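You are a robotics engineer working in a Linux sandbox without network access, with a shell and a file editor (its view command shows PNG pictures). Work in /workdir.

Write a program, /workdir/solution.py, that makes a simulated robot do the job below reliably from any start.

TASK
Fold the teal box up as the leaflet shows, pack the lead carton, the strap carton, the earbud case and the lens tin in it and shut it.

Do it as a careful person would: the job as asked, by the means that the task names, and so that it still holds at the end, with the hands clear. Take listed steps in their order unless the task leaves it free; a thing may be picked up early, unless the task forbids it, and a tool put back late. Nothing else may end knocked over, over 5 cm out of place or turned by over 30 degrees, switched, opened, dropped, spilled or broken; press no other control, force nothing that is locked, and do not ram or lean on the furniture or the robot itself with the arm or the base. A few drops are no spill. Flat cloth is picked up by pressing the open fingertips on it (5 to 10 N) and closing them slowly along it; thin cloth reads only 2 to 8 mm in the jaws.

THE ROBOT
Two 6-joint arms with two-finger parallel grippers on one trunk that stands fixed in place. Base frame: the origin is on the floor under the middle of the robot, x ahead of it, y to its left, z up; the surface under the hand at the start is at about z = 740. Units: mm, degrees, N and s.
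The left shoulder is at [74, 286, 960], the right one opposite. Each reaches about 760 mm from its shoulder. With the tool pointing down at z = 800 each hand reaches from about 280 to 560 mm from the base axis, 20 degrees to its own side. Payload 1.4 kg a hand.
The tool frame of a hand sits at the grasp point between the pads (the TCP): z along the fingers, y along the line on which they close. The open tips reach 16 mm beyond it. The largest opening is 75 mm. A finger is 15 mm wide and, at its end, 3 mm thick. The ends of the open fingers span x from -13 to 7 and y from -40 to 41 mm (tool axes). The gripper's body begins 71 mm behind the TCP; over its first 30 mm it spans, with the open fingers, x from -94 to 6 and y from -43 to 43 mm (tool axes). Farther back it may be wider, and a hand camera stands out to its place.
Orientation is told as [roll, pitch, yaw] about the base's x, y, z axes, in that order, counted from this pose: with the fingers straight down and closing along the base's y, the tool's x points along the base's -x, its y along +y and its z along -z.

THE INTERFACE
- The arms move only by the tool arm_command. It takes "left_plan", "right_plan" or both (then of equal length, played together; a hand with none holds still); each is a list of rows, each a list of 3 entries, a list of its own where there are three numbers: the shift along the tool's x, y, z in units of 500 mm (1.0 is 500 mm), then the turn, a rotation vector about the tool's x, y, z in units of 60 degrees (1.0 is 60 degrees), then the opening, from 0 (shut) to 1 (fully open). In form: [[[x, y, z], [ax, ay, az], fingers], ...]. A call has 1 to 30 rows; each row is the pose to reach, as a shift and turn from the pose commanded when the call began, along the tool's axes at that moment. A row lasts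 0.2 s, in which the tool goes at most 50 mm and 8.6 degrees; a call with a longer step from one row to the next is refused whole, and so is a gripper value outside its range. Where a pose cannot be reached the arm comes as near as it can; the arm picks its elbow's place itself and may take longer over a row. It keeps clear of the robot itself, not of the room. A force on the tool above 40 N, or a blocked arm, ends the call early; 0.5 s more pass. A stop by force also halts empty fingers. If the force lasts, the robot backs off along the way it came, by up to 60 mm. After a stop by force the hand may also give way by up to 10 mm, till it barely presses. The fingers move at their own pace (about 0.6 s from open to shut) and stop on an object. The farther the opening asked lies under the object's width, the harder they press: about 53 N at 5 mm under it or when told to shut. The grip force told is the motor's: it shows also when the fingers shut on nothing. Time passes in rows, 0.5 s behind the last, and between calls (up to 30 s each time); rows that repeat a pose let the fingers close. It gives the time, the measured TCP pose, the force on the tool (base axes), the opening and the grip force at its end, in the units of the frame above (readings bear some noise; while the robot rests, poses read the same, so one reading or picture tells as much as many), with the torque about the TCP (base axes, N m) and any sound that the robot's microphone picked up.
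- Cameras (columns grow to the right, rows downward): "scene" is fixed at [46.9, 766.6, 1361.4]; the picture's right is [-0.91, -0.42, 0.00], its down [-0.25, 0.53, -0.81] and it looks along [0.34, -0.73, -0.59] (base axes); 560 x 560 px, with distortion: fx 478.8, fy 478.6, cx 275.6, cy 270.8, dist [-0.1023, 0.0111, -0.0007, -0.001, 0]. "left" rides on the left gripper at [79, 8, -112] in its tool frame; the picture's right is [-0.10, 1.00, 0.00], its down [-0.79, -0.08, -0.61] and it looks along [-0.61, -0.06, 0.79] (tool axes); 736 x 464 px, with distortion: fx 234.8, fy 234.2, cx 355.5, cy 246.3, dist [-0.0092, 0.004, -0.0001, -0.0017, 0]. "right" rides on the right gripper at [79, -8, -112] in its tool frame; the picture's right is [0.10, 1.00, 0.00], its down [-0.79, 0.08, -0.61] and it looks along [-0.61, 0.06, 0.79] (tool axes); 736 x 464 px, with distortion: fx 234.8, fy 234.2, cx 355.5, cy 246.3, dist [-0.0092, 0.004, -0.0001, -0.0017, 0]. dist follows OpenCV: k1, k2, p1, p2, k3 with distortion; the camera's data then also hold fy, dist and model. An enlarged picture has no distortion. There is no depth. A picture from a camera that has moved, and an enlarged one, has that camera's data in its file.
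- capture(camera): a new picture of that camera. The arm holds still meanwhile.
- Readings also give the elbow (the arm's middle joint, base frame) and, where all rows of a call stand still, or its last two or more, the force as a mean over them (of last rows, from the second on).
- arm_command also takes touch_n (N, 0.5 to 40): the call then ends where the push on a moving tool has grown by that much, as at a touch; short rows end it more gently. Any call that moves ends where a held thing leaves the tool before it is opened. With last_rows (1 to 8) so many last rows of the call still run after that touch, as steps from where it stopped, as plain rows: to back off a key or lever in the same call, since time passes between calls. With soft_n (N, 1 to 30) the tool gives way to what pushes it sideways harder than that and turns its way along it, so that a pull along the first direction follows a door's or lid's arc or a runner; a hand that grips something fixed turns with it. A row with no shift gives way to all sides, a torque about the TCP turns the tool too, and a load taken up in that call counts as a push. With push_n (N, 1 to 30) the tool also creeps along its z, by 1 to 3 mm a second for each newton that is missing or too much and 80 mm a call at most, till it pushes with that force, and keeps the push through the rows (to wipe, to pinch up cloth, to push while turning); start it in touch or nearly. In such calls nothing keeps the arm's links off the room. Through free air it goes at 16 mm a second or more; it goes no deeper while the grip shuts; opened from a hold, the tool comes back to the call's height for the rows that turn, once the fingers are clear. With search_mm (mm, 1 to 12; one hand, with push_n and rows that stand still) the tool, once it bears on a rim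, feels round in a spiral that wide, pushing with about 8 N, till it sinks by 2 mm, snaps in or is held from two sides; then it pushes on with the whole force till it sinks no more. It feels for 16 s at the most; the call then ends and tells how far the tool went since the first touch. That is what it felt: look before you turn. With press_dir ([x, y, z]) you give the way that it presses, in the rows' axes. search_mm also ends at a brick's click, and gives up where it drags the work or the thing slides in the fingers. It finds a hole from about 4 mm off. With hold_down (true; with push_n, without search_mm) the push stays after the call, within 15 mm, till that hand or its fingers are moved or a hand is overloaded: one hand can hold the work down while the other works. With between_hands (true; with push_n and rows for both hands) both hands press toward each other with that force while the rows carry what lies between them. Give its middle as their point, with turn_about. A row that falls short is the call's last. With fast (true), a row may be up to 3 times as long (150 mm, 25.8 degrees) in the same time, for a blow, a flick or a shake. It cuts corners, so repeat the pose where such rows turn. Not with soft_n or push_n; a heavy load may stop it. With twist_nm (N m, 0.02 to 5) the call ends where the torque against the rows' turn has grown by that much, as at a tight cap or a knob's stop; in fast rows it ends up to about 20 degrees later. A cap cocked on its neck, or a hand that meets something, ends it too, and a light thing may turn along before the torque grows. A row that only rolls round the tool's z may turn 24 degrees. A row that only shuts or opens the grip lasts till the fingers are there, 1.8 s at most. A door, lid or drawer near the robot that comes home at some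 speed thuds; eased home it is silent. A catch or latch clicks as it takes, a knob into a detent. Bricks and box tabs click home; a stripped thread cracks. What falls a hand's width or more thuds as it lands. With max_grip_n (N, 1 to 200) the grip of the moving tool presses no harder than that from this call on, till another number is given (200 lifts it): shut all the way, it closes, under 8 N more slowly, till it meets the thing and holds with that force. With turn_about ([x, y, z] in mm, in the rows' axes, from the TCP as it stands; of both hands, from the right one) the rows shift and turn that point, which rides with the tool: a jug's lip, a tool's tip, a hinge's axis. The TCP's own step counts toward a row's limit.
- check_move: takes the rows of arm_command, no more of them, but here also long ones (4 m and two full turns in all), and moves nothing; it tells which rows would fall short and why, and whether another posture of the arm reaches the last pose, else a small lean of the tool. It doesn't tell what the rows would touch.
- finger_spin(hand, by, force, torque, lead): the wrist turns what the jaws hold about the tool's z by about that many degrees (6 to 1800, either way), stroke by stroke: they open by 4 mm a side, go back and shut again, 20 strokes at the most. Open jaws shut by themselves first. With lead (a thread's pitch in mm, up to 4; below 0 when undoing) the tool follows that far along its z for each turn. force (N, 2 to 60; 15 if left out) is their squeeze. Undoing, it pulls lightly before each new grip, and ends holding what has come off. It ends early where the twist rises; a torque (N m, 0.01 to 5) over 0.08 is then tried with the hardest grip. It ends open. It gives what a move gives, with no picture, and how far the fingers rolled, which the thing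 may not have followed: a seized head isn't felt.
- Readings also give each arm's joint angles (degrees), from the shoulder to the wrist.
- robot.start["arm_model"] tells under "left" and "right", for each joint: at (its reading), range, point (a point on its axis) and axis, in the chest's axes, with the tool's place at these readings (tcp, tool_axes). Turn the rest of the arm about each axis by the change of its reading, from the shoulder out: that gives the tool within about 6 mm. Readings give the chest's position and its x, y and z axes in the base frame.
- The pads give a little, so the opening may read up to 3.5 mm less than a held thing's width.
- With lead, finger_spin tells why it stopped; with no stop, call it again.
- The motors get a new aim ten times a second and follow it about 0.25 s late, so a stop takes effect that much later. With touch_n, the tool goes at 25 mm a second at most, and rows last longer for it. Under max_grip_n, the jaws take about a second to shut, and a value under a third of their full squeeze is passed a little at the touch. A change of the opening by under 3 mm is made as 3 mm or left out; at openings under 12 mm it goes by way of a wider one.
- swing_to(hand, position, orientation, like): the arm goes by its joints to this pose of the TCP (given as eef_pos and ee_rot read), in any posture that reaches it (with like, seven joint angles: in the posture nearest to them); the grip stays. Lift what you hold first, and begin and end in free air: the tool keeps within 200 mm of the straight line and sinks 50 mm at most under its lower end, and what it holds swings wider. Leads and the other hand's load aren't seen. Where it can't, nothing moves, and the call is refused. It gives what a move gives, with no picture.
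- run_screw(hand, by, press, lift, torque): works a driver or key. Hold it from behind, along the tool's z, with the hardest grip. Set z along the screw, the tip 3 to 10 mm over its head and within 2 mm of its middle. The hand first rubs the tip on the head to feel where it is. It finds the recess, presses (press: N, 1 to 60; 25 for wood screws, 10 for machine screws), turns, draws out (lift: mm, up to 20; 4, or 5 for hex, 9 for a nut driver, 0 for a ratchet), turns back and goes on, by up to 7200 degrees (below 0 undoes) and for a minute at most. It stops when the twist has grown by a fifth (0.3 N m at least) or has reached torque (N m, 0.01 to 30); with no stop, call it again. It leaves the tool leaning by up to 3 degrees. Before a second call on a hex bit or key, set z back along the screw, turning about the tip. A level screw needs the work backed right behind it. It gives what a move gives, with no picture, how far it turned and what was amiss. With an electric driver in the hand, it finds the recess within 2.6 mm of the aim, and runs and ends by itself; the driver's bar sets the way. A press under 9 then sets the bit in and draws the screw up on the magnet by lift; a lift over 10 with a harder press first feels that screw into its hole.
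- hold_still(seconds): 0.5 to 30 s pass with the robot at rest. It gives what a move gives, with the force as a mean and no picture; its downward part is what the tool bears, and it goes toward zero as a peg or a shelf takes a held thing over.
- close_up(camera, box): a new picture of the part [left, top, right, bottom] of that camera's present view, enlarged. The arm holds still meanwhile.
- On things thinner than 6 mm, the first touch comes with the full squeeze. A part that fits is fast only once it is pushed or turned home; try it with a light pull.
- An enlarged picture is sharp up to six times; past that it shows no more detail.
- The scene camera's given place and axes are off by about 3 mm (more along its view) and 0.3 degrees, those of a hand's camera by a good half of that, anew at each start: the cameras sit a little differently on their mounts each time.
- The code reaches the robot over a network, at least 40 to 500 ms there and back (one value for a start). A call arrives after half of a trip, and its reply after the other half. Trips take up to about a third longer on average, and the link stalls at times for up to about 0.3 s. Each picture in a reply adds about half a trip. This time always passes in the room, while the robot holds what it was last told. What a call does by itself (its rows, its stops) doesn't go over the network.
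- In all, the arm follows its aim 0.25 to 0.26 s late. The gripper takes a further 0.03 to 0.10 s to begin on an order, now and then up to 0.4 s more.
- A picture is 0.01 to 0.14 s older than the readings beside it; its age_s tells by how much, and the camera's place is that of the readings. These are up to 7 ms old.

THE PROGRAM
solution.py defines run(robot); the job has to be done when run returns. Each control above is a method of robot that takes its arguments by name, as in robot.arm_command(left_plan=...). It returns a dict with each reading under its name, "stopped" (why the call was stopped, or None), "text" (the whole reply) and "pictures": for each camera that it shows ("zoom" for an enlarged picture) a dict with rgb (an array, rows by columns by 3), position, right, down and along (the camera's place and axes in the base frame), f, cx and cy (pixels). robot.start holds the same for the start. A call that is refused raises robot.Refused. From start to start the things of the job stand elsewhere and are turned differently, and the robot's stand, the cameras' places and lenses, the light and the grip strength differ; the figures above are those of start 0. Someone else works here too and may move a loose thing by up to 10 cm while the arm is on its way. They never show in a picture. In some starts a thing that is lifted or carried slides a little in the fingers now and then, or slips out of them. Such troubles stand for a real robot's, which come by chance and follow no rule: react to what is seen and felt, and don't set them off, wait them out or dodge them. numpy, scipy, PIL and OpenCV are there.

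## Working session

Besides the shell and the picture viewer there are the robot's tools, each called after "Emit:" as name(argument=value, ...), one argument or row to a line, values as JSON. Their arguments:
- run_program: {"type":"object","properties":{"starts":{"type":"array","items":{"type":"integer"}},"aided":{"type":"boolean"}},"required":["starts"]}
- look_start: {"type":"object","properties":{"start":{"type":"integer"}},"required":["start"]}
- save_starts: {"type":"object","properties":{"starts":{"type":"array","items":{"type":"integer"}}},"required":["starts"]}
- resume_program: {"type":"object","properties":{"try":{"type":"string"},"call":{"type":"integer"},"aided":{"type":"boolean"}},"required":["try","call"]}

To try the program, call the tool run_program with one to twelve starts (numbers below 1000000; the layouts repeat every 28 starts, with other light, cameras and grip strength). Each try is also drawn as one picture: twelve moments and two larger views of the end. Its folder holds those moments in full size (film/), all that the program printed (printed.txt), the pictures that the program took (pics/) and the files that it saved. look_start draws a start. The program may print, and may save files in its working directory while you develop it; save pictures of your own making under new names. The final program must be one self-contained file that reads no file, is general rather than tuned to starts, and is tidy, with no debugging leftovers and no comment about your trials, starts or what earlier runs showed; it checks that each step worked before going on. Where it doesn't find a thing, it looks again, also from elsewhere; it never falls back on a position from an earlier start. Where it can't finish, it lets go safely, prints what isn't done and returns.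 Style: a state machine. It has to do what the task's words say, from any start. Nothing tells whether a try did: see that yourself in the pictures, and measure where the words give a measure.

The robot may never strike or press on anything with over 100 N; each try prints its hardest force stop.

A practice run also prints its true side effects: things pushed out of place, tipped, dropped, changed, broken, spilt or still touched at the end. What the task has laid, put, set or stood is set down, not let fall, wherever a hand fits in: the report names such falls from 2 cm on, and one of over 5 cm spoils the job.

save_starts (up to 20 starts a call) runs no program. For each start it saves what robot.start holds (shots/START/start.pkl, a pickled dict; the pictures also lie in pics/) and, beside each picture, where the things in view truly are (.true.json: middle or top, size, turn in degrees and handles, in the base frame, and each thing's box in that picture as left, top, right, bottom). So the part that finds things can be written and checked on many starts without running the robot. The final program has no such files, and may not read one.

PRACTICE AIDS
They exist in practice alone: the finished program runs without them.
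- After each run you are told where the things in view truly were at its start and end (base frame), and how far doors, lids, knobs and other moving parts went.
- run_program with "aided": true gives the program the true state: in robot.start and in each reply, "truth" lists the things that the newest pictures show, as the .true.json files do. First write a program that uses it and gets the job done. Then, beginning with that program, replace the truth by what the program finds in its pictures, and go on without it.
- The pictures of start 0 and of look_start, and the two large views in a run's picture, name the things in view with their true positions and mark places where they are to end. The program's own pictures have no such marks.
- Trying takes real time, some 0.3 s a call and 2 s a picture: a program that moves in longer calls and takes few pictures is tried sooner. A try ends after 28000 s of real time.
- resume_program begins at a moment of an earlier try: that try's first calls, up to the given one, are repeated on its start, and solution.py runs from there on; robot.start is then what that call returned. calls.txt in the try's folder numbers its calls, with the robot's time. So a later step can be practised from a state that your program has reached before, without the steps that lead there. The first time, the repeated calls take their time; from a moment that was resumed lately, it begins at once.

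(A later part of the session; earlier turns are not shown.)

```bash
cd /workdir && cat src/e_folds.py
```

```text
# -------------------------------------------------------------------- folds

NEAR = -U               # the box's side that faces the robot while it is folded

# Where the box stands for each step (x, y, turn), for a table's edge at the x given.
STANCES = {
    "left side": lambda edge: (max(390, edge + 182), 160, 0),
    "right side": lambda edge: (max(375, edge + 85), 150, 30),
    "front ears": lambda edge: (max(370, edge + 45), 60, -15),
    "back ears": lambda edge: (max(370, edge + 45), 60, -15),
    "front": lambda edge: (max(375, edge + 60), 15, -8),
    "back": lambda edge: (max(375, edge + 60), 15, -8),
    "lid": lambda edge: (420, -40, 0),
    "left wing": lambda edge: (495, -45, 25),
    "right wing": lambda edge: (440, -30, 32),
}


class Grip:
    """A hold on a panel by its two faces, given as it would be on the flat blank."""

    def __init__(self, bench, name, spot, come_from, camera_side, lean):
        self.bench, self.name = bench, name
        z = -come_from * cos(lean) - camera_side * sin(lean)
        x = camera_side * cos(lean) - come_from * sin(lean)
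        self.frame = Frame(np.array([x, np.cross(z, x), z]).T, vec(*spot[:2], CARD / 2))

    def at(self, angles={}, gap=0.0, push=ZERO, back=0.0):
        """The way point for these angles of the hinges, drawn back along the fingers."""
        frame = self.bench.panel(self.name, **angles) @ self.frame
        return At(frame(-W * back), frame.R, gap, push)


class Flap:
    """A panel that lies on the table, with the place on its free edge where a hand takes it."""

    def __init__(self, hinges, edge, camera_side):
        self.hinges, self.name, self.camera_side = hinges, list(hinges)[-1], camera_side   # hinges: shares of a bend
        root = PANELS[list(hinges)[0]]
        self.edge, self.out, self.axis = vec(*edge[:2], 0), root.outward, root.axis
        self.length = (self.edge - root.hinge) @ self.out

    def bent(self, angle):
        return {name: angle * share for name, share in self.hinges.items()}

    def angle(self, bench):
        return sum(bench.angles[name] for name in self.hinges)

    def edge_at(self, bench, angle):
        return bench.panel(self.name, **self.bent(angle))(self.edge)

    def measure(self, bench, arm, low, high):
        others = self.angle(bench) - bench.angles[self.name]
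        bench.look(arm, {self.name: (low - others, high - others)})
        bench.angles.update(self.bent(self.angle(bench)))
        return self.angle(bench)


def pinch_up(bench, arm, flap):
    """Raise a flap's edge: one fingertip holds the card down, the other takes the edge up."""
    length, out = flap.length, flap.out
    wide = min(OPEN, length + 23)

    def outer(roll, gap, height=0.0, force=0.0, share=1.0):
        at = finger(flap.edge + out * 7 + W * (height + 6 * sin(lean)),
                    turn(flap.axis, roll) @ leaning(flap.camera_side, lean), out, gap, -W * force)
        return at._replace(lever=at.lever * share)

    def inner(roll, force, gap=length - 8, share=1.0):
        tip = flap.edge - out * (span - 7) + W * (CARD + 6 * sin(lean) + 3 * sin(max(roll, 0)))
        at = finger(tip, turn(flap.axis, roll) @ leaning(flap.camera_side, lean), -out, span, -W * force)
        return at._replace(gap=gap, lever=at.lever * share)

    span = length + 16
    for top, lean in product((36, 32, 28, 24, 20), (0, 6, 12, 18, 24)):
        if arm.reaches(bench.box, [outer(-3, wide, 60), outer(-6, wide), inner(top, 0)]):
            break
    else:
        raise Trouble(f"the {arm.name} hand cannot reach the edge of the {flap.name}")
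    bench.travel(arm, outer(-3, wide, 60))
    bench.look(arm)
    bench.move(arm, outer(-3, wide, 9))
    bench.arms.settle(arm)
    bench.bear_down(arm, outer(-3, wide, share=0), 9)
    bench.move(arm, outer(-3, length + 7, force=9, share=0), outer(-6, length + 7, force=9),
               outer(-6, span, force=9), outer(-2, span, force=9, share=0))
    force = bench.bear_down(arm, inner(-2, 0, span, 0.7), 23)
    bench.move(arm, *[inner(-2, force, share=0.7)] * 4, inner(0, force), inner(5, force), spin=2, max_grip_n=9)
    note("squeeze", top, lean, arm.opening - length, arm.squeeze, arm.force)
    span = arm.opening
    if span > length - 4:
        bench.move(arm, inner(7, force), inner(top, force), spin=2, max_grip_n=15)
        note("rolled", arm.opening - length, arm.squeeze, arm.force)
        bench.wait()
        bench.move(arm, inner(top * KEPT, force), spin=4)
    bench.move(arm, At(gap=wide, push=-W * 8), At(push=ZERO), max_grip_n=200)
    bench.move(arm, At(bench.tip(arm) + out * 8 + W * 25), outer(0, wide, 70))
    bench.angles.update(flap.bent(top * KEPT))
    return flap.measure(bench, arm, 0, 50)


def take(bench, arm, flap, tilt, lean):
    """Close the fingers on a raised flap while rising with it, till it lies between the pads."""
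    start = flap.angle(bench) - 1
    R = turn(flap.axis, -tilt) @ leaning(flap.camera_side, lean)
    down = turn(flap.axis, -tilt) @ -W
    bite = min((flap.edge_at(bench, start)[2] - 6 * sin(lean) * cos(tilt) - 0.5) / cos(tilt), 26)
    wide = min(OPEN, flap.length * cos(start + tilt) + 16)

    def at(angle, gap, force=np.interp(start + tilt, (15, 45), (13, 4)), shift=ZERO):
        tip = flap.edge_at(bench, angle) + down * bite + shift
        return finger(tip, R, flap.out, gap, -W * force)._replace(lever=ZERO)

    bench.travel(arm, at(start, wide, 0, flap.out * 6 + W * 60))
    bench.look(arm)
    bench.move(arm, at(start, wide, 0, flap.out * 6 + W * 12))
    bench.arms.settle(arm)
    way, angle = [at(start, wide, 2, flap.out * 6), at(start, wide - 10)], start
    for gap in np.arange(wide - 14, 12, -3.5):
        way.append(at(angle, gap))
        angle = max(start, np.degrees(np.arctan2(bite, gap) + np.arcsin(CARD / np.hypot(bite, gap))) - tilt)
    way += [at(min(angle + 5, 90 - tilt), 0.0)] * 3 + [at(90 - tilt, 0.0, 4)]
    bench.move(arm, *way, speed=4)
    bench.box_touched = True
    note("taken", bite, arm.opening, arm.squeeze, arm.force)
    bench.check_grip(arm)
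    bench.angles.update(flap.bent(90 - tilt))
    return Grip(bench, flap.name, flap.edge - flap.out * bite, flap.out, flap.camera_side, lean)


def grasp(bench, arm, grip, angles={}, back=55.0, gap=36.0):
    """Come at a standing panel along the fingers, and close them on it."""
    bench.travel(arm, grip.at(angles, gap, back=back))
    bench.look(arm)
    bench.move(arm, grip.at(angles, gap, back=back - 10), grip.at(angles, gap))
    bench.arms.settle(arm)
    bench.move(arm, *[grip.at(angles)] * 3)
    bench.box_touched = True
    bench.check_grip(arm)


def let_go(bench, arm, grip, angles, back=55.0, gap=30.0):
    """Follow the card as it springs back to these angles, open, and draw back."""
    bench.angles.update(angles)
    bench.move(arm, grip.at(), grip.at(gap=gap), grip.at(gap=gap), spin=5, speed=8)
    bench.move(arm, grip.at(gap=gap, back=back))


def get_hold_of(bench, arm, flap):
    """Raise a flap's edge till a finger can get under it."""
    for _ in range(6):
        if flap.angle(bench) >= 11:
            return
        pinch_up(bench, arm, flap)
    raise Trouble(f"the edge of the {flap.name} does not come up")


def lay_over(bench, arm, grip, flap, hand_top, goal):
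    """Fold a gripped wall inwards as far as the hand turns, then on with one finger, and come back."""
    name = flap.name
    radius = (grip.frame.t - PANELS[name].hinge) @ flap.out

    def force(angle):
        down = min(24, 6.0 * angle / (radius * (max(-cos(angle), 0) + 0.25 * sin(angle))))
        return -(W + 0.22 * flap.out) * down

    def tight(angle, share):
        return grip.at({name: angle}, push=force(angle) * share)

    def loose(angle):
        back = turn(flap.axis, angle) @ -W
        return finger(grip.at({name: angle}).tip + back * CARD / 2, grip.at({name: hand_top}).R, back, 14, force(angle))

    first = bench.angles[name]
    bench.move(arm, *[tight(a, np.interp(a, (first, 110), (0.3, 1))) for a in np.linspace(first, hand_top, 6)[1:]], spin=4)
    bench.move(arm, *[loose(a) for a in np.linspace(hand_top + 4, goal, 5)], loose(goal), speed=3)
    miss = (arm.tip_in(bench.box).t - bench.tip(arm))[2]
    bench.move(arm, loose(goal)._replace(push=force(goal) - W * miss))
    bench.wait()
    bench.move(arm, *[loose(a) for a in np.linspace(goal, hand_top, 4)[1:]], *[tight(hand_top, 0.7)] * 2, speed=4)
    bench.move(arm, *[tight(a, np.interp(a, (90, hand_top), (0.1, 0.7))) for a in np.linspace(hand_top, 90, 4)[1:]], spin=5)


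def fold_side(bench, name):
    """Stand a side wall up."""
    arm, wall = bench.left, PANELS[name]
    ears = [name.replace("side", end + " ear") for end in ("front", "back")]
    flap = Flap({name: 1.0}, wall.hinge + wall.outward * wall.length + V * 25, V)

    def way(option):
        hand_top, tilt, lean = option
        R = turn(flap.axis, -tilt) @ leaning(V, lean)
        return [At(flap.edge - flap.out * 25 + W * height, R) for height in (0, 70)] + [
            Grip(bench, name, flap.edge - flap.out * 10, flap.out, V, lean).at({name: hand_top})]

    if bench.angles[name] < 76:
        bench.bring(*STANCES[name](bench.edge))
        get_hold_of(bench, arm, flap)
        hand_top, tilt, lean = bench.choose(arm, way, product((135, 130, 125, 120), (15, 0), (0, 8, 16, 24)))
        note("side", hand_top, tilt, lean)
        grip = take(bench, arm, flap, tilt, lean)
        lay_over(bench, arm, grip, flap, hand_top, 155)
        let_go(bench, arm, grip, {name: 90, **dict.fromkeys(ears, -20)})
        bench.look(arm, {name: (50, 110), **dict.fromkeys(ears, (-40, 10))})
    if bench.angles[name] < 76:
        raise Trouble(f"the {name} wall does not stand")


def twist_plan(bench, arm, name, spot, come_from, goal):
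    """The grip with which the hand turns a standing panel farthest towards the goal, and its first and last angle."""
    angle, outward = bench.angles[name], PANELS[name].outward
    plans = []
    for lean, ahead, camera_side in product((0, 10, -10), (0, 15, 30), (outward, -outward)):
        grip = Grip(bench, name, spot, come_from, camera_side, lean)
        first = last = angle + np.clip(goal - angle, -ahead, ahead)
        if arm.reaches(bench.box, [grip.at({name: first}, back=50), grip.at({name: first})]):
            for further in np.linspace(first, goal, int(abs(goal - first) / 8) + 2)[1:]:
                if not arm.reaches(bench.box, [grip.at({name: further})]):
                    break
                last = further
            if last == goal:
                return grip, first, last
            plans.append((grip, first, last))
    if not plans:
        raise Trouble(f"the {arm.name} hand cannot reach the {name}")
    return min(plans, key=lambda plan: abs(goal - plan[2]))


def twist(bench, arm, grip, first, last):
    """Turn a gripped panel on its crease, let the crease set, and let the panel go."""
    name, rest = grip.name, max(last * KEPT, first)
    note(name, first, last)
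    bench.move(arm, *[grip.at({name: angle}) for angle in np.linspace(first, last, 12)], grip.at({name: last}))
    bench.wait()
    bench.move(arm, *[grip.at({name: angle}) for angle in np.linspace(last, rest, 6)])
    let_go(bench, arm, grip, {name: rest}, back=50)


def fold_ears(bench, end):
    """Turn the two ears at one end inwards; the other hand holds the box."""
    arm, holder, spot = (bench.right, bench.left, V * 200) if end == "front" else (bench.left, bench.right, -V * 160)
    bench.bring(*STANCES[end + " ears"](bench.edge))
    bench.park(arm)
    bench.hold(holder, spot, 12)
    for name in (f"left {end} ear", f"right {end} ear"):
        ear, side = PANELS[name], PANELS[PANELS[name].parent]
        for _ in range(3):
            if bench.angles[name] < 76:
                place = side.hinge + side.outward * 26 + ear.outward * 110
                grip, first, last = twist_plan(bench, arm, name, place, side.outward, 150)
                grasp(bench, arm, grip, {name: first}, back=50)
                twist(bench, arm, grip, first, last)
                bench.look(arm, {name: (-30, 120)})
        if bench.angles[name] < 76:
            raise Trouble(f"the {name} does not stay turned in")


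def raise_front(bench):
    """Fold the front wall up by the edge of its roll-over."""
    arm, holder = bench.right, bench.left
    flap = Flap({"top": 0.2, "inner": 0.8}, vec(0, -187.5), NEAR)

    def hinges(front, slope):
        return {"front": front, **flap.bent(slope - front)}

    def way(option):
        top, lean = option
        R = turn(flap.axis, -15) @ leaning(NEAR, lean)
        return [At(flap.edge - flap.out * 25 + W * height, R) for height in (0, 70)] + [
            Grip(bench, "inner", flap.edge - flap.out * 12, flap.out, NEAR, lean).at(hinges(90, top))]

    def at(front, slope, push, down):
        point = grip.at(hinges(front, slope), push=V * push - W * down)
        return point._replace(lever=bench.panel("front", front=front)(PANELS["top"].hinge) - point.tip)

    if bench.angles["front"] < 30:
        bench.bring(*STANCES["front"](bench.edge))
        bench.park(holder)
        get_hold_of(bench, arm, flap)
        force = bench.hold(holder, V * 110, 20, leans=(30, 35, 25, 20))
        top, lean = bench.choose(arm, way, product((110, 105, 100, 95), (0, 8, 16, 24)))
        note("front", top, lean)
        grip = take(bench, arm, flap, 15, lean)
        up = [at(a, np.interp(a, (0, 45), (75, top)), np.interp(a, (0, 35), (0, 6)), 4) for a in range(9, 91, 9)]
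        bench.against(arm, up, holder, force, speed=4, spin=3)
        bench.wait(5)
        down = [at(a, top - (90 - a) * 0.6, np.interp(a, (53, 90), (0, 4)), 2) for a in (80, 70, 60, 53)]
        bench.against(arm, down, holder, force, speed=5, spin=4)
        let_go(bench, arm, grip, hinges(53, top - 22))
        bench.look(arm, {"front": (10, 90), "inner": (-20, 70)})
    if bench.angles["front"] < 30:
        raise Trouble("the front wall does not stay up")


# front wall, its top, inner wall, the finger's distance from the crease, the hand's tilt, its opening, its push
ROLL = ((62, 6, 40, 38, 20, 56, 1.5), (75, 8, 50, 38, 20, 56, 3), (83, 11, 62, 38, 20, 56, 3), (88, 15, 75, 38, 20, 56, 4),
        (90, 15, 95, 38, 15, 52, 5), (90, 15, 110, 39, 8, 46, 6), (90, 18, 125, 41, 0, 40, 6))


def lock_front(bench):
    """Roll the inner wall over the ears, and press the double wall down till its tabs click home."""
    arm, holder, along = bench.right, bench.left, NEAR * 65

    def rolling(front, top, inner, radius, tilt, gap, push, off=0.0):
        frame = bench.panel("inner", front=front, top=top, inner=inner)
        return finger(frame(along + V * (-136.3 - radius) - W * (off + 1.5)), turn(U, tilt) @ leaning(NEAR, -10),
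                      V, gap, frame.R[:, 2] * push)

    def astride_wall(v, height, gap, push, lever=ZERO):
        return At(along + vec(0, v, height), R, gap, -W * push, lever)

    R = leaning(NEAR, -25)
    if not holder.load.any():
        bench.bring(*STANCES["front"](bench.edge))
        bench.park(arm)
        bench.hold(holder, V * 110, 20, leans=(30, 35, 25, 20))
    now = [bench.angles[name] for name in ("front", "top", "inner")]
    clicks = bench.arms.clicks
    bench.travel(arm, rolling(*now, 60, 20, 56, 0, 15))
    bench.look(arm)
    bench.move(arm, rolling(*now, 38, 20, 56, 0, 12))
    bench.arms.settle(arm)
    bench.move(arm, rolling(*now, 38, 20, 56, 0), *[rolling(*np.maximum(now, stop[:3]), *stop[3:]) for stop in ROLL],
               speed=5, spin=3)
    bench.box_touched = True
    bench.move(arm, astride_wall(-66, 26, 30.0, 5), *[astride_wall(-73.4, 26, 0.0, 0)] * 5, speed=4)
    note("pinched", arm.opening)
    bench.wait(3)
    bench.move(arm, *[At(gap=13.0)] * 3)
    bench.move(arm, *[astride_wall(-73.4, 15, 13.0, push, R @ vec(-85, 0, -87)) for push in (10, 20, 30) for _ in range(4)], speed=3)
    for _ in range(5):
        note("press", arm.tip_in(bench.box).t, arm.force, arm.opening, bench.arms.clicks - clicks)
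        if bench.arms.clicks < clicks + 2:
            bench.move(arm, *[At(gap=0.0)] * 5)
            bench.move(arm, *[At(gap=13.0)] * 5)
    bench.move(arm, astride_wall(-73.4, 22, 13.0, 0), At(gap=26.0), At(), astride_wall(-73.4, 90, 26.0, 0))
    bench.angles.update(front=90, top=85, inner=95)
    if bench.arms.clicks < 2:
        raise Trouble("the front wall's tabs have not clicked home")
    bench.angles.update({name: 89 for name in HINGES if "side" in name or "front ear" in name})


def on_front(gap=0.0, lean=15, along=0.0):
    """The way point for a hold on the locked front wall."""
    return At(vec(along, -73.4, 26), leaning(NEAR, lean), gap, ZERO)


def take_front(bench, arm, at):
    bench.travel(arm, drawn_back(at._replace(gap=40.0), 70))
    bench.look(arm)
    bench.move(arm, drawn_back(at._replace(gap=40.0), 45), at._replace(gap=40.0))
    bench.arms.settle(arm)
    bench.move(arm, *[at] * 4)
    bench.box_touched = True
    bench.check_grip(arm, 9.0)


def leave_front(bench, arm, at):
    bench.move(arm, at, at._replace(gap=40.0), At(), At(), drawn_back(at._replace(gap=40.0), 70))


def present(bench, x, y, yaw):
    """Have the right hand hold the box by its front wall, at this pose."""
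    arm, goal = bench.right, Frame.on_table(x, y, yaw)
    if not arm.load.any():
        take_front(bench, arm, on_front())
    held = Frame(on_front().R, on_front().tip)
    steps = [bench.box.inverse() @ between(bench.box, goal, share) @ held for share in np.linspace(0, 1, 7)[1:]]
    bench.move(arm, *[At(step.t, step.R, push=ZERO) for step in steps], speed=12, spin=4)
    bench.box, bench.box_touched = goal, False
    bench.arms.settle(arm)
    bench.move(arm, At(push=-W * 10))
    bench.check_grip(arm, 9.0)


def crease_back(bench):
    """Tip the tray over the back wall's crease, so that the lid comes off the table."""
    arm, hinge = bench.left, PANELS["back"].hinge

    def tipped(at, angle, push=0.0):
        frame = Frame.about(hinge, turn(U, -angle)) @ Frame(at.R, at.tip)
        return At(frame.t, frame.R, at.gap, -W * push, hinge - frame.t)

    def way(option):
        at = on_front(0.0, *option)
        return drawn_back(at, 70), at, tipped(at, 40), tipped(at, 80)

    if bench.angles["back"] < 20:
        bench.bring(*STANCES["back"](bench.edge))
        bench.park(bench.right)
        at = on_front(0.0, *bench.choose(arm, way, product((15, 20, 25, 10), (-20, -40))))
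        take_front(bench, arm, at)
        bench.move(arm, *[tipped(at, a, 1 + a * 0.11) for a in range(8, 81, 8)], speed=12, spin=4)
        bench.wait()
        bench.move(arm, *[tipped(at, a, max(0, (a - 45) / 4)) for a in range(70, -1, -10)], speed=14, spin=5)
        leave_front(bench, arm, at)
        bench.angles["back"] = 33
        bench.look(arm, {"back": (0, 60), "lid": (-20, 20)})
    if bench.angles["back"] < 20:
        raise Trouble("the lid does not come off the table")


def behind_lid(bench, back, lid, distance, slope, push=0.0, off=0.0):
    """The way point for the shut fingertips on the lid's outside, that far from its crease."""
    frame = bench.panel("lid", back=back, lid=lid)
    return At(frame(vec(0, 129.7 + distance, -3 - off)), turn(U, slope - 90) @ leaning(NEAR, 30), 0.0, frame.R[:, 2] * push)


def go_behind_lid(bench, distance):
    """Bring the left hand's fingertips close behind the lid."""
    def near():
        return behind_lid(bench, bench.angles["back"], bench.angles["lid"], distance, 21, off=16)

    arm, back, lid = bench.left, bench.angles["back"], bench.angles["lid"]
    away = drawn_back(near(), 165 - distance / 2)
    bench.travel(arm, bench.drawn_in(arm, away._replace(tip=away.tip + V * 20)), 210)
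    bench.look(arm, {"back": (back - 14, back + 14)})
    bench.move(arm, drawn_back(near(), 60), near())


def raise_back(bench):
    """Stand the back wall up by the lid, and let its crease set."""
    arm = bench.left
    bench.park(arm)
    present(bench, *STANCES["lid"](bench.edge))
    go_behind_lid(bench, 120)
    back, lid = bench.angles["back"], bench.angles["lid"]
    way = [(back, lid, 120, 21, 0), (50, 5, 110, 22, 1), (70, 15, 80, 25, 2), (80, 21, 60, 28, 3), (90, 26, 48, 30, 3.5)]
    bench.move(arm, *[behind_lid(bench, *stop) for stop in way], speed=10)
    bench.wait()
    way = [(70, 20, 70, 25, 1), (50, 15, 100, 22, 0), (35, 8, 120, 21, 0)]
    bench.move(arm, *[behind_lid(bench, *stop) for stop in way], speed=14)
    bench.move(arm, drawn_back(behind_lid(bench, *way[-1]), 100))
    bench.angles.update(back=44, lid=10)
    bench.look(arm, {"back": (20, 65)})
    bench.rise(arm, 250)
    if bench.angles["back"] < 35:
        raise Trouble("the back wall has not come up")


def take_lid_edge(bench, grip, angles):
    """Close the left hand on a panel that hangs on the lid."""
    arm, back, lid = bench.left, bench.angles["back"], bench.angles["lid"]
    bench.arms.swing(bench.box, {arm: bench.drawn_in(arm, grip.at(angles, 44.0, back=110))})
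    bench.look(arm, {"back": (back - 16, back + 16), "lid": (lid - 16, lid + 16)})
    bench.move(arm, grip.at(angles, 44.0, back=45), grip.at(angles, 44.0))
    bench.arms.settle(arm)
    bench.move(arm, *[grip.at(angles)] * 4)
    bench.check_grip(arm)


def fold_wing(bench, name):
    """Turn one of the lid's wings in, so far that it will slip inside the side wall."""
    arm = bench.left
    for _ in range(3):
        if bench.angles[name] < 82:
            present(bench, *STANCES[name](bench.edge))
            grip, first, last = twist_plan(bench, arm, name, PANELS[name].outward * 120 + V * 238, V, 152)
            take_lid_edge(bench, grip, {name: first})
            twist(bench, arm, grip, first, last)
            bench.move(arm, bench.drawn_in(arm, grip.at(gap=30.0, back=110)))
            bench.look(arm, {name: (20, 120)})
    if bench.angles[name] < 82:
        raise Trouble(f"the {name} does not stay turned in")


def fold_flap(bench):
    """Crease the lid's flap so far only that it will still press on the inner wall."""
    arm = bench.left
    if bench.angles["flap"] < 45:
        present(bench, *STANCES["lid"](bench.edge))
        grip = Grip(bench, "flap", vec(0, 300), V, NEAR, 20)
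        take_lid_edge(bench, grip, {})
        names = "back", "lid", "flap"
        first, last, rest = vec(*[bench.angles[name] for name in names]), vec(22, 3, 104), vec(34, 9, 57)
        bench.move(arm, *[grip.at(dict(zip(names, stop))) for stop in np.linspace(first, last, 7)[1:]], speed=15)
        bench.wait(5)
        bench.move(arm, *[grip.at(dict(zip(names, stop))) for stop in np.linspace(last, rest, 4)[1:]])
        let_go(bench, arm, grip, dict(zip(names, rest)), back=40, gap=36.0)
        bench.move(arm, At(bench.tip(arm) + vec(-30, 70, 30), turn(U, -45) @ grip.at().R))
    bench.park(arm)
    if bench.right.load.any():
        leave_front(bench, bench.right, on_front())
    bench.locate({"back": (15, 55), "flap": (0, 90)})
    if bench.angles["flap"] < 45:
        raise Trouble("the lid's flap is not creased")
```

```bash
cd /workdir && cat src/f_things.py dev/harness.py dev/dry.py dev/mk.py dev/out.py dev/sheet.py dev/t31.py dev/load.py
```

```text
# ------------------------------------------------------------------ packing

TABLE = Frame.on_table(500, -140, 0)      # the part of the table that the right hand works on
TABLE_REACH = (330, 340)
ASIDE = -245.0                            # y below which a thing is out of the blank's way
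PLACES = {"lead carton": (42, -26), "strap carton": (-42, -29), "earbud case": (-42, 28), "lens tin": (42, 33)}
BITE = 3.0                                # height of the fingertips over a thing's foot


def survey(bench):
    """Find the things with the scene camera; returns the picture."""
    bench.park(bench.left, bench.right)
    picture = bench.overview(TABLE.t, (260, 280))
    seen = sorted(((sighting.likeness, name, sighting.pose) for name, thing in THINGS.items()
                   for sighting in sightings(picture, thing, TABLE, TABLE_REACH)), key=lambda entry: -entry[0])
    bench.things = {}
    for likeness, name, pose in seen:
        taken = any(apart(pose, other)[0] < 25 for other in bench.things.values())
        if likeness > 0.6 and name not in bench.things and not taken:
            bench.things[name] = pose
    return picture


def sight(bench, arm, name, reach):
    """Find a thing in a picture of the hand, within reach of where it is thought to be."""
    picture, floor = bench.arms.picture(arm.name), bench.things[name]
    seen = [(sighting.likeness - apart(sighting.pose, floor)[0] / 2000, sighting.pose)
            for sighting in sightings(picture, THINGS[name], floor, (reach, reach))]
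    likeness, pose = max(seen, key=lambda entry: entry[0], default=(0, None))
    note("sight", name, likeness * 100, 0 if pose is None else pose.t - floor.t)
    if likeness < 0.7:
        raise Trouble(f"the {arm.name} hand does not see the {name}")
    bench.things[name] = floor @ Frame(turn(W, wrap(pose.yaw - floor.yaw, 180) * (not THINGS[name].round)), floor.inverse()(pose.t))


def astride(pose, bearing, lean, height, gap=None):
    """The way point for the fingers on both sides of a thing; the bearing tells the camera's side."""
    return At(pose(W * (height + 6 * sin(lean))), leaning(turn(W, pose.yaw + bearing) @ U, lean), gap)


def grips_for(bench, arm, name, leans):
    """The bearings and leans with which the hand reaches a thing, the best first."""
    pose = bench.things[name]
    bearings = np.arange(0, 360, 30 if THINGS[name].round else 180)
    others = [other(THINGS[key].outline) for key, other in bench.things.items() if key != name]

    def room(bearing):
        tips = pose(np.outer((-38, 38), turn(W, bearing) @ V))
        return min([np.linalg.norm(tips[:, None] - outline, axis=2).min() for outline in others] + [25])

    return [(bearing, lean) for lean in leans for bearing in sorted(bearings, key=room, reverse=True)
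            if arm.reaches(WORLD, [astride(pose, bearing, lean, height) for height in (BITE, 60)])]


def pick_up(bench, arm, name, bearing, lean):
    thing = THINGS[name]
    gap = min(OPEN, thing.width + 24)
    arm.error = WORLD
    bench.travel(arm, bench.in_box(astride(bench.things[name], bearing, lean, 70, OPEN)))
    sight(bench, arm, name, 170)
    for _ in range(3):
        before = bench.things[name]
        bench.arms.move(WORLD, {arm: [astride(before, bearing, lean, 40, OPEN)]})
        bench.arms.settle(arm)
        sight(bench, arm, name, 130)
        if apart(before, bench.things[name])[0] < 12:
            break
    pose = bench.things[name]
    bench.arms.move(WORLD, {arm: [astride(pose, bearing, lean, height, gap) for height in (36, 30, BITE)]}, speed=8)
    bench.arms.settle(arm)
    bench.arms.move(WORLD, {arm: [At(gap=0.0)] * 6}, max_grip_n=30)
    bench.arms.move(WORLD, {arm: [astride(pose, bearing, lean, 35)]}, speed=10)
    note("picked", arm.opening, arm.squeeze)
    if abs(arm.opening + 1 - thing.width) > 4:
        raise Trouble(f"the {name} is not properly in the hand")


def set_down(bench, arm, name, pose, bearing, lean):
    """Lower the held thing to a pose, given in the box's frame, and let it go."""
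    bench.move(arm, astride(pose, bearing, lean, 62), astride(pose, bearing, lean, 28), speed=10)
    bench.arms.settle(arm)
    bench.move(arm, astride(pose, bearing, lean, BITE), speed=6)
    bench.move(arm, *[At(gap=THINGS[name].width + 9.0)] * 3, max_grip_n=200)
    bench.move(arm, astride(pose, bearing, lean, 70), speed=12)
    bench.things[name] = bench.box @ pose


def free_spots(bench, picture, name):
    """Places on the right where the table has room for a thing and for the fingers beside it."""
    thing, shift = THINGS[name], vec(*TABLE_REACH, 0) - TABLE.t
    free = np.uint8(picture.from_above(TABLE, TABLE_REACH)(picture.tints()["wood"]))
    free = cv2.morphologyEx(free, cv2.MORPH_CLOSE, np.ones((4, 4)))
    for key, pose in bench.things.items():
        top = pose(THINGS[key].outline * 1.3 + W * THINGS[key].height)
        behind = top + (top - picture.camera.t) * THINGS[key].height / (picture.camera.t - top)[:, 2:]
        hull = cv2.convexHull(np.float32(np.r_[top, behind] + shift)[:, :2].copy())[:, 0]
        free[filled(free.shape, hull)] = 1
    for key, pose in bench.things.items():
        if key != name:
            free[filled(free.shape, (pose(THINGS[key].outline * 1.15) + shift)[:, :2])] = 0
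    free = cv2.erode(free, np.ones((thing.width + 50, thing.length + 24)))
    spots = [vec(x, y, TABLE_Z) for y in np.arange(ASIDE - 20, -420, -15) for x in np.arange(300, 560, 15)]
    return [spot for spot in spots if free[int(spot[1] + shift[1]), int(spot[0] + shift[0])]]


def put_aside(bench, picture, name):
    """Bring a thing to a place where it is out of the way and easy to take."""
    arm = bench.right
    grips = grips_for(bench, arm, name, (10, 0, 20, 28, -10, -20))
    if not grips:
        return rake(bench, arm, name)
    bearing, lean = grips[0]
    for spot in sorted(free_spots(bench, picture, name), key=lambda spot: spot[0] - 1.5 * spot[1]):
        pose = Frame(turn(W, 180 - bearing), spot)
        if arm.reaches(WORLD, [astride(pose, bearing, own, height) for own in (lean, 12) for height in (BITE, 70)]):
            pick_up(bench, arm, name, bearing, lean)
            bench.travel(arm, bench.in_box(astride(pose, bearing, lean, 50)), 50)
            return set_down(bench, arm, name, bench.box.inverse() @ pose, bearing, lean)
    raise Trouble(f"there is no room for the {name}")


def rake(bench, arm, name):
    """Draw a thing into reach, with the fingertips on its top."""
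    start, shoulder = bench.things[name].t, arm.chain.points[0]
    outward = unit((start - shoulder) * (1, 1, 0))
    pull = unit(vec(420, min(start[1], ASIDE), TABLE_Z) - start) * 130

    def way(slope, spot):
        across = np.cross(W, outward)
        R = turn(across, slope - 90) @ leaning(-across, 10)
        top = spot + W * THINGS[name].height
        return [At(top - outward * 50 + W * 60, R, 0.0), At(top - outward * 15 + W * 25, R), At(top, R), At(top + pull, R)]

    arm.error = WORLD
    slope = bench.choose(arm, lambda slope: map(bench.in_box, way(slope, start)), (50, 42, 34, 26, 20))
    bench.travel(arm, bench.in_box(way(slope, start)[0]))
    sight(bench, arm, name, 170)
    bench.arms.move(WORLD, {arm: way(slope, bench.things[name].t)[1:2]})
    sight(bench, arm, name, 130)
    _, over, on, end = way(slope, bench.things[name].t)
    bench.arms.move(WORLD, {arm: [over._replace(tip=on.tip + W * 12), on, At(push=-W * 6), end, At(push=ZERO)]}, speed=8)
    bench.rise(arm, 80)


def place_for(bench, name, bearing):
    return Frame(turn(W, heading(bench.near) - bearing), (*PLACES[name], CARD))


def pack(bench, picture, name):
    """Put a thing in the box, or else where that can be done from."""
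    arm = bench.right
    for bearing, lean in grips_for(bench, arm, name, (8, 14, 20, 0)):
        place = place_for(bench, name, bearing)
        if arm.reaches(bench.box, [astride(place, bearing, lean, height) for height in (BITE, 80)]):
            pick_up(bench, arm, name, bearing, lean)
            bench.travel(arm, astride(place, bearing, lean, 80), 80)
            bench.look(arm)
            return set_down(bench, arm, name, place, bearing, lean)
    put_aside(bench, picture, name)
import pickle,io
np.set_printoptions(precision=1,suppress=True,linewidth=160)
TN={'front':'front wall','top':'wall top','inner':'inner wall','back':'back wall','flap':'lid flap','left wing':'left lid wing','right wing':'right lid wing'}
def tname(n): return 'teal box '+TN.get(n,n)
def short(n): return ''.join(w[0] for w in n.split()).upper() if ' ' in n else n
def fmt(a,lim=1.5): return ' '.join(f'{short(k)}={v:.0f}' for k,v in a.items() if abs(v)>lim)
def jerr(h,r):
    try: a=getattr(DEV,h); q=np.array(r[h+'_joint angles'])[JOINTS]; return f'q={q.round().astype(int)} e={q-a.aim}'
    except NameError: return ''
class Spy:
    """counts calls and keeps the truth"""
    def __init__(s,robot,n=0):
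        s.robot=robot; s.start=robot.start; s.Refused=robot.Refused; s.n=n; s.truth={}; s.note(robot.start)
    def note(s,r):
        if r.get('truth'):
            s.fresh={t['name']:t for t in r['truth']}; s.truth.update(s.fresh)
    def __getattr__(s,k):
        def f(**a):
            r=getattr(s.robot,k)(**a); s.n+=1; s.last=r; s.note(r); s.log(k,a,r); return r
        return f
    def log(s,k,a,r):
        if k!='arm_command': return
        with open('log.txt','a') as f:
            for h in HANDS:
                if h+'_plan' in a: f.write(f"{s.n} {h[0]} n={len(a[h+'_plan'])} p={r[h+'_eef_pos']} r={r[h+'_ee_rot']} F={r[h+'_wrist_force']} g={r[h+'_finger_gap']},{r[h+'_finger_force']} {jerr(h,r)} {r['stopped'] or ''} {[l for l in r['text'].splitlines() if 'sound' in l or 'heard' in l] or ''}\n")
    def angles(s): return {n:s.truth.get(tname(n),{}).get('now',0.) for n in HINGES}
    def seen(s): return {n:s.fresh[tname(n)]['now'] for n in HINGES if tname(n) in s.fresh}
    def pose(s):
        b=s.truth['teal box']; return Frame.on_table(*b['centre'][:2],b['yaw'])
def dump(o):
    if isinstance(o,dict): return {k:dump(v) for k,v in o.items()}
    if type(o).__name__ in('Frame','Arm','Chain'): return ('OBJ',type(o).__name__,dump(o.__dict__))
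    return o
def undump(o):
    if isinstance(o,dict): return {k:undump(v) for k,v in o.items()}
    if isinstance(o,tuple) and len(o)==3 and isinstance(o[0],str) and o[0]=='OBJ':
        c=globals()[o[1]]; x=c.__new__(c); x.__dict__.update(undump(o[2])); return x
    return o
def draw(picture,pose,angles,name=None):
    im=cv2.resize(((picture.rgb[...,::-1]/255.)**.8*255).astype(np.uint8),None,fx=2,fy=2,interpolation=cv2.INTER_CUBIC)
    rim=visible_rim(picture,panel_frames(pose,angles)); o=find_edges(picture,rim,2)
    for p,d in zip(rim.pixels,o): cv2.circle(im,tuple(np.round((p*2+.5)*8).astype(int)),12,(0,255,255) if abs(d)<1.2 else (0,0,255),-1,cv2.LINE_AA,3)
    if name: cv2.imwrite(name,im)
    return im
def note(*a): print('    ',*[np.round(x,1) if not isinstance(x,str) else x for x in a])
class Dev(Bench):
    def __init__(s,robot):
        if STATE:
            d=undump(pickle.loads(STATE)); spy=Spy(robot,d.pop('n')); spy.truth={**d.pop('truth'),**spy.truth}
            s.arms=Arms.__new__(Arms); s.arms.robot=spy; s.__dict__.update(d); s.arms.left,s.arms.right=s.left,s.right; s.left.chain.low[2]=s.right.chain.low[2]=30; s.arms.clicks=0; s.__dict__.setdefault('things',{}); s.scene=Picture(dict(s.scene,rgb=np.zeros((560,560,3),np.uint8)))
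        else:
            spy=Spy(robot); Bench.__init__(s,spy); 
        s.spy=spy; global DEV; DEV=s
    def mark(s,name=''):
        d={k:v for k,v in s.__dict__.items() if k not in('spy','arms')}; d['scene']={k:v for k,v in s.scene.data.items() if k!='rgb'}
        pickle.dump(dump(dict(d,n=s.spy.n,truth=s.spy.truth)),open(f'state_{s.spy.n}.pkl','wb')); print('MARK',name,s.spy.n)
    def tell(s):
        b=s.spy.truth.get('teal box')
        return f"{fmt({k:v for k,v in s.spy.seen().items() if k in SHOWN})} {np.array(b['centre']).astype(int)} {b['yaw']} {b.get('tilt') or ''}" if b else ''
    def look(s,arm,ranges={},**k):
        global measure_box
        real=measure_box; box={}
        def spy(P,*a):
            f=real(P,*a); box['f']=f; draw(P,f.pose,f.angles,f'fit_{s.spy.n:03d}.jpg')
            pickle.dump(dump(dict(data=P.data,pose=a[0],angles=a[1],ranges=a[2],truth=s.spy.angles())),open(f'look_{s.spy.n:03d}.pkl','wb')); return f
        measure_box=spy
        try: return Bench.look(s,arm,ranges,**k)
        finally:
            measure_box=real; f=box.get('f')
            if f and (ranges or VERBOSE or f.share<.55): print(f'[{s.spy.n}] {arm.name[0]} {f.matched} {f.share:.2f}',fmt({n:f.angles[n] for n in ranges},-1),'| true',s.tell())
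    def peek(s,say='',arm=None):
        s.arms.picture((arm or s.left).name); print(f'[{s.spy.n}]',say,s.tell())
    def zoom(s,say='',p=(0,0,30),size=380):
        P=s.scene; q=s.box(vec(*p)); c=P.project(q[None])[0]
        h=max(47,size/2*P.focal[0]/P.camera.inverse()(q)[2]); c=np.clip(c,h,560-h)
        s.arms.picture('scene',[c[0]-h,c[1]-h,c[0]+h,c[1]+h]); print(f'[{s.spy.n}]',say,s.tell())
    def stepwise(s,on=True):
        real=Bench.move
        def move(arm,*way,**o):
            for at in way: real(s,arm,at,**o); s.show(arm)
        s.move=move if on else real.__get__(s)
    def show(s,arm,say=''):
        a,b=arm.tip_in(s.box),arm.aim_in(s.box)
        print(f'   {say} {arm.name[0]} tip',a.t,'err',a.t-b.t,'F',s.box.R.T@arm.force,'gap',arm.opening)
VERBOSE=False; SHOWN=HINGES
_init=Picture.__init__
def _keep(s,data): _init(s,data); s.data=data
Picture.__init__=_keep
"""kinematic dry run of solution.py: no pictures, the arms go where they aim"""
import os,sys,pickle,builtins
os.makedirs('/workdir/tmp/dry',exist_ok=True); os.chdir('/workdir/tmp/dry')
g={'__name__':'sol'}; exec(compile(open('/workdir/solution.py').read(),'solution.py','exec'),g)
class Fake:
    start={}; Refused=Exception
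if len(sys.argv)>1: Fake.start=pickle.load(open(f'/workdir/shots/{sys.argv[1]}/start.pkl','rb'))
rows=[0]
def call(self,control,**a):
    self.robot.n+=1; self.robot.last={}
    rows[0]+=max([len(v)*.2+.7 for k,v in a.items() if k.endswith('_plan')]+[a.get('seconds',0)])
    for arm in (self.left,self.right):
        arm.joints=arm.aim; arm.tcp=arm.chain.forward(arm.aim)[0]; arm.opening=max(arm.gap,2.0); arm.force=-arm.load[:3]
    return {'stopped':None,'text':''}
g['Arms'].call=call
D=g['Dev']
for k in ('look','peek','zoom','show','mark'): setattr(D,k,lambda *a,**k:None)
g['run'](Fake()); print('dry ok, seconds',round(rows[0]))
import sys,glob
st=None
if len(sys.argv)>2:
    st=open(glob.glob(f'runs/{int(sys.argv[2]):03d}_*/state_{sys.argv[3]}.pkl')[0],'rb').read()
src=''.join(open(f).read() for f in sorted(glob.glob('src/[a-y]_*.py')))+f'STATE={st!r}\n'+open('dev/harness.py').read()+open(f'dev/{sys.argv[1]}.py').read()
open('solution.py','w').write(src)
import sys,glob,re
d=sorted(glob.glob('/workdir/runs/*_start*'))[-1] if len(sys.argv)<2 else glob.glob(f'/workdir/runs/{int(sys.argv[1]):03d}_*')[0]
t=open(d+'/printed.txt').read(); print(t[:int(sys.argv[2])] if len(sys.argv)>2 else t)
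import sys,glob,cv2,numpy as np
d=glob.glob(f'runs/{int(sys.argv[1]):03d}_*')[0]
kind=sys.argv[2] if len(sys.argv)>2 else 'zoom'
fs=sorted(f for f in glob.glob(d+'/pics/*.png') if any(k in f.split('/')[-1] for k in kind.split(',')) and not f.split('/')[-1].startswith('000'))
if len(sys.argv)>3: fs=eval('fs['+sys.argv[3]+']') if ':' in sys.argv[3] else [fs[int(i)] for i in sys.argv[3].split(',')]
H=int(sys.argv[4]) if len(sys.argv)>4 else 380
ims=[]
for f in fs:
    im=cv2.imread(f); im=cv2.resize(im,(int(im.shape[1]*H/im.shape[0]),H),interpolation=cv2.INTER_AREA); im=((im/255.)**.8*255).astype(np.uint8)
    cv2.putText(im,f.split('/')[-1][:-4],(4,16),0,.55,(0,255,255),2); ims.append(im)
rows=[[]]
for im in ims:
    if sum(i.shape[1] for i in rows[-1])+im.shape[1]>1560: rows.append([])
    rows[-1].append(im)
rows=[np.hstack(r) for r in rows]; W=max(r.shape[1] for r in rows)
cv2.imwrite('tmp/a.png',np.vstack([np.pad(r,((0,0),(0,W-r.shape[1]),(0,0))) for r in rows]))
exec(open('/workdir/dev/load.py').read())
def truth(s):
    o={}
    for f in glob.glob(f'/workdir/shots/{s}/pics/*.true.json'):
        d=json.load(open(f)); d=d if isinstance(d,list) else d.get('things',d)
        o.update({t['name']:t for t in d})
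    return o
if __name__=='__main__':
  ims=[]; K=.19
  P=lambda p:(int((560-p[1])*K),int((900-p[0])*K))
  for s in range(28):
    T=truth(s); im=np.full((int(780*K),int(1140*K),3),255,np.uint8); b=T['teal box']; F=Frame.on_table(*b['centre'][:2],b['yaw'])
    for p in PANELS.values(): cv2.polylines(im,[np.array([P(F(vec(*q,0))) for q in p.outline])],True,(150,150,0))
    for n,c in (('lead carton',(0,200,230)),('strap carton',(180,100,255)),('earbud case',(200,0,0)),('lens tin',(90,90,90))):
        t=T[n]; G=Frame.on_table(*t['centre'][:2],t['yaw']); a,bb=t['size'][:2]
        cv2.fillPoly(im,[np.array([P(G(vec(i*a/2,j*bb/2,0))) for i,j in((1,1),(1,-1),(-1,-1),(-1,1))])],c)
    for n,t in T.items():
        if 'plug' in n or n=='yellow lead': cv2.circle(im,P(t['centre']),2,(0,0,255),-1)
        if n=='leaflet': cv2.circle(im,P(t['centre']),4,(0,0,0),1)
    cv2.circle(im,P((60,-300)),int(470*K),(200,200,200)); cv2.circle(im,P((60,300)),int(470*K),(200,200,200)); cv2.line(im,P((120,0)),P((900,0)),(220,220,220))
    cv2.putText(im,str(s),(4,16),0,.55,(0,0,0),1); cv2.rectangle(im,(0,0),im.shape[1::-1],(0,0,0)); ims.append(im)
    print(s,*[f"{n[:4]}({T[n]['centre'][0]:.0f},{T[n]['centre'][1]:.0f})r{np.hypot(T[n]['centre'][0]-60,T[n]['centre'][1]+300):.0f}" for n in('lead carton','strap carton','earbud case','lens tin') if np.hypot(T[n]['centre'][0]-60,T[n]['centre'][1]+300)>560])
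  cv2.imwrite('tmp/a.png',np.vstack([np.hstack(ims[k:k+7]) for k in range(0,28,7)]))
import glob,pickle,json,sys
for f in sorted(glob.glob('/workdir/src/[a-y]_*.py')): exec(compile(open(f).read(),f,'exec'))
STATE=None
exec(compile(open('/workdir/dev/harness.py').read(),'harness','exec'))
def state(tr,n):
    d=undump(pickle.load(open(glob.glob(f'/workdir/runs/{tr:03d}_*/state_{n}.pkl')[0],'rb')))
    G=Bench.__new__(Bench); G.__dict__.update(d); return G
```

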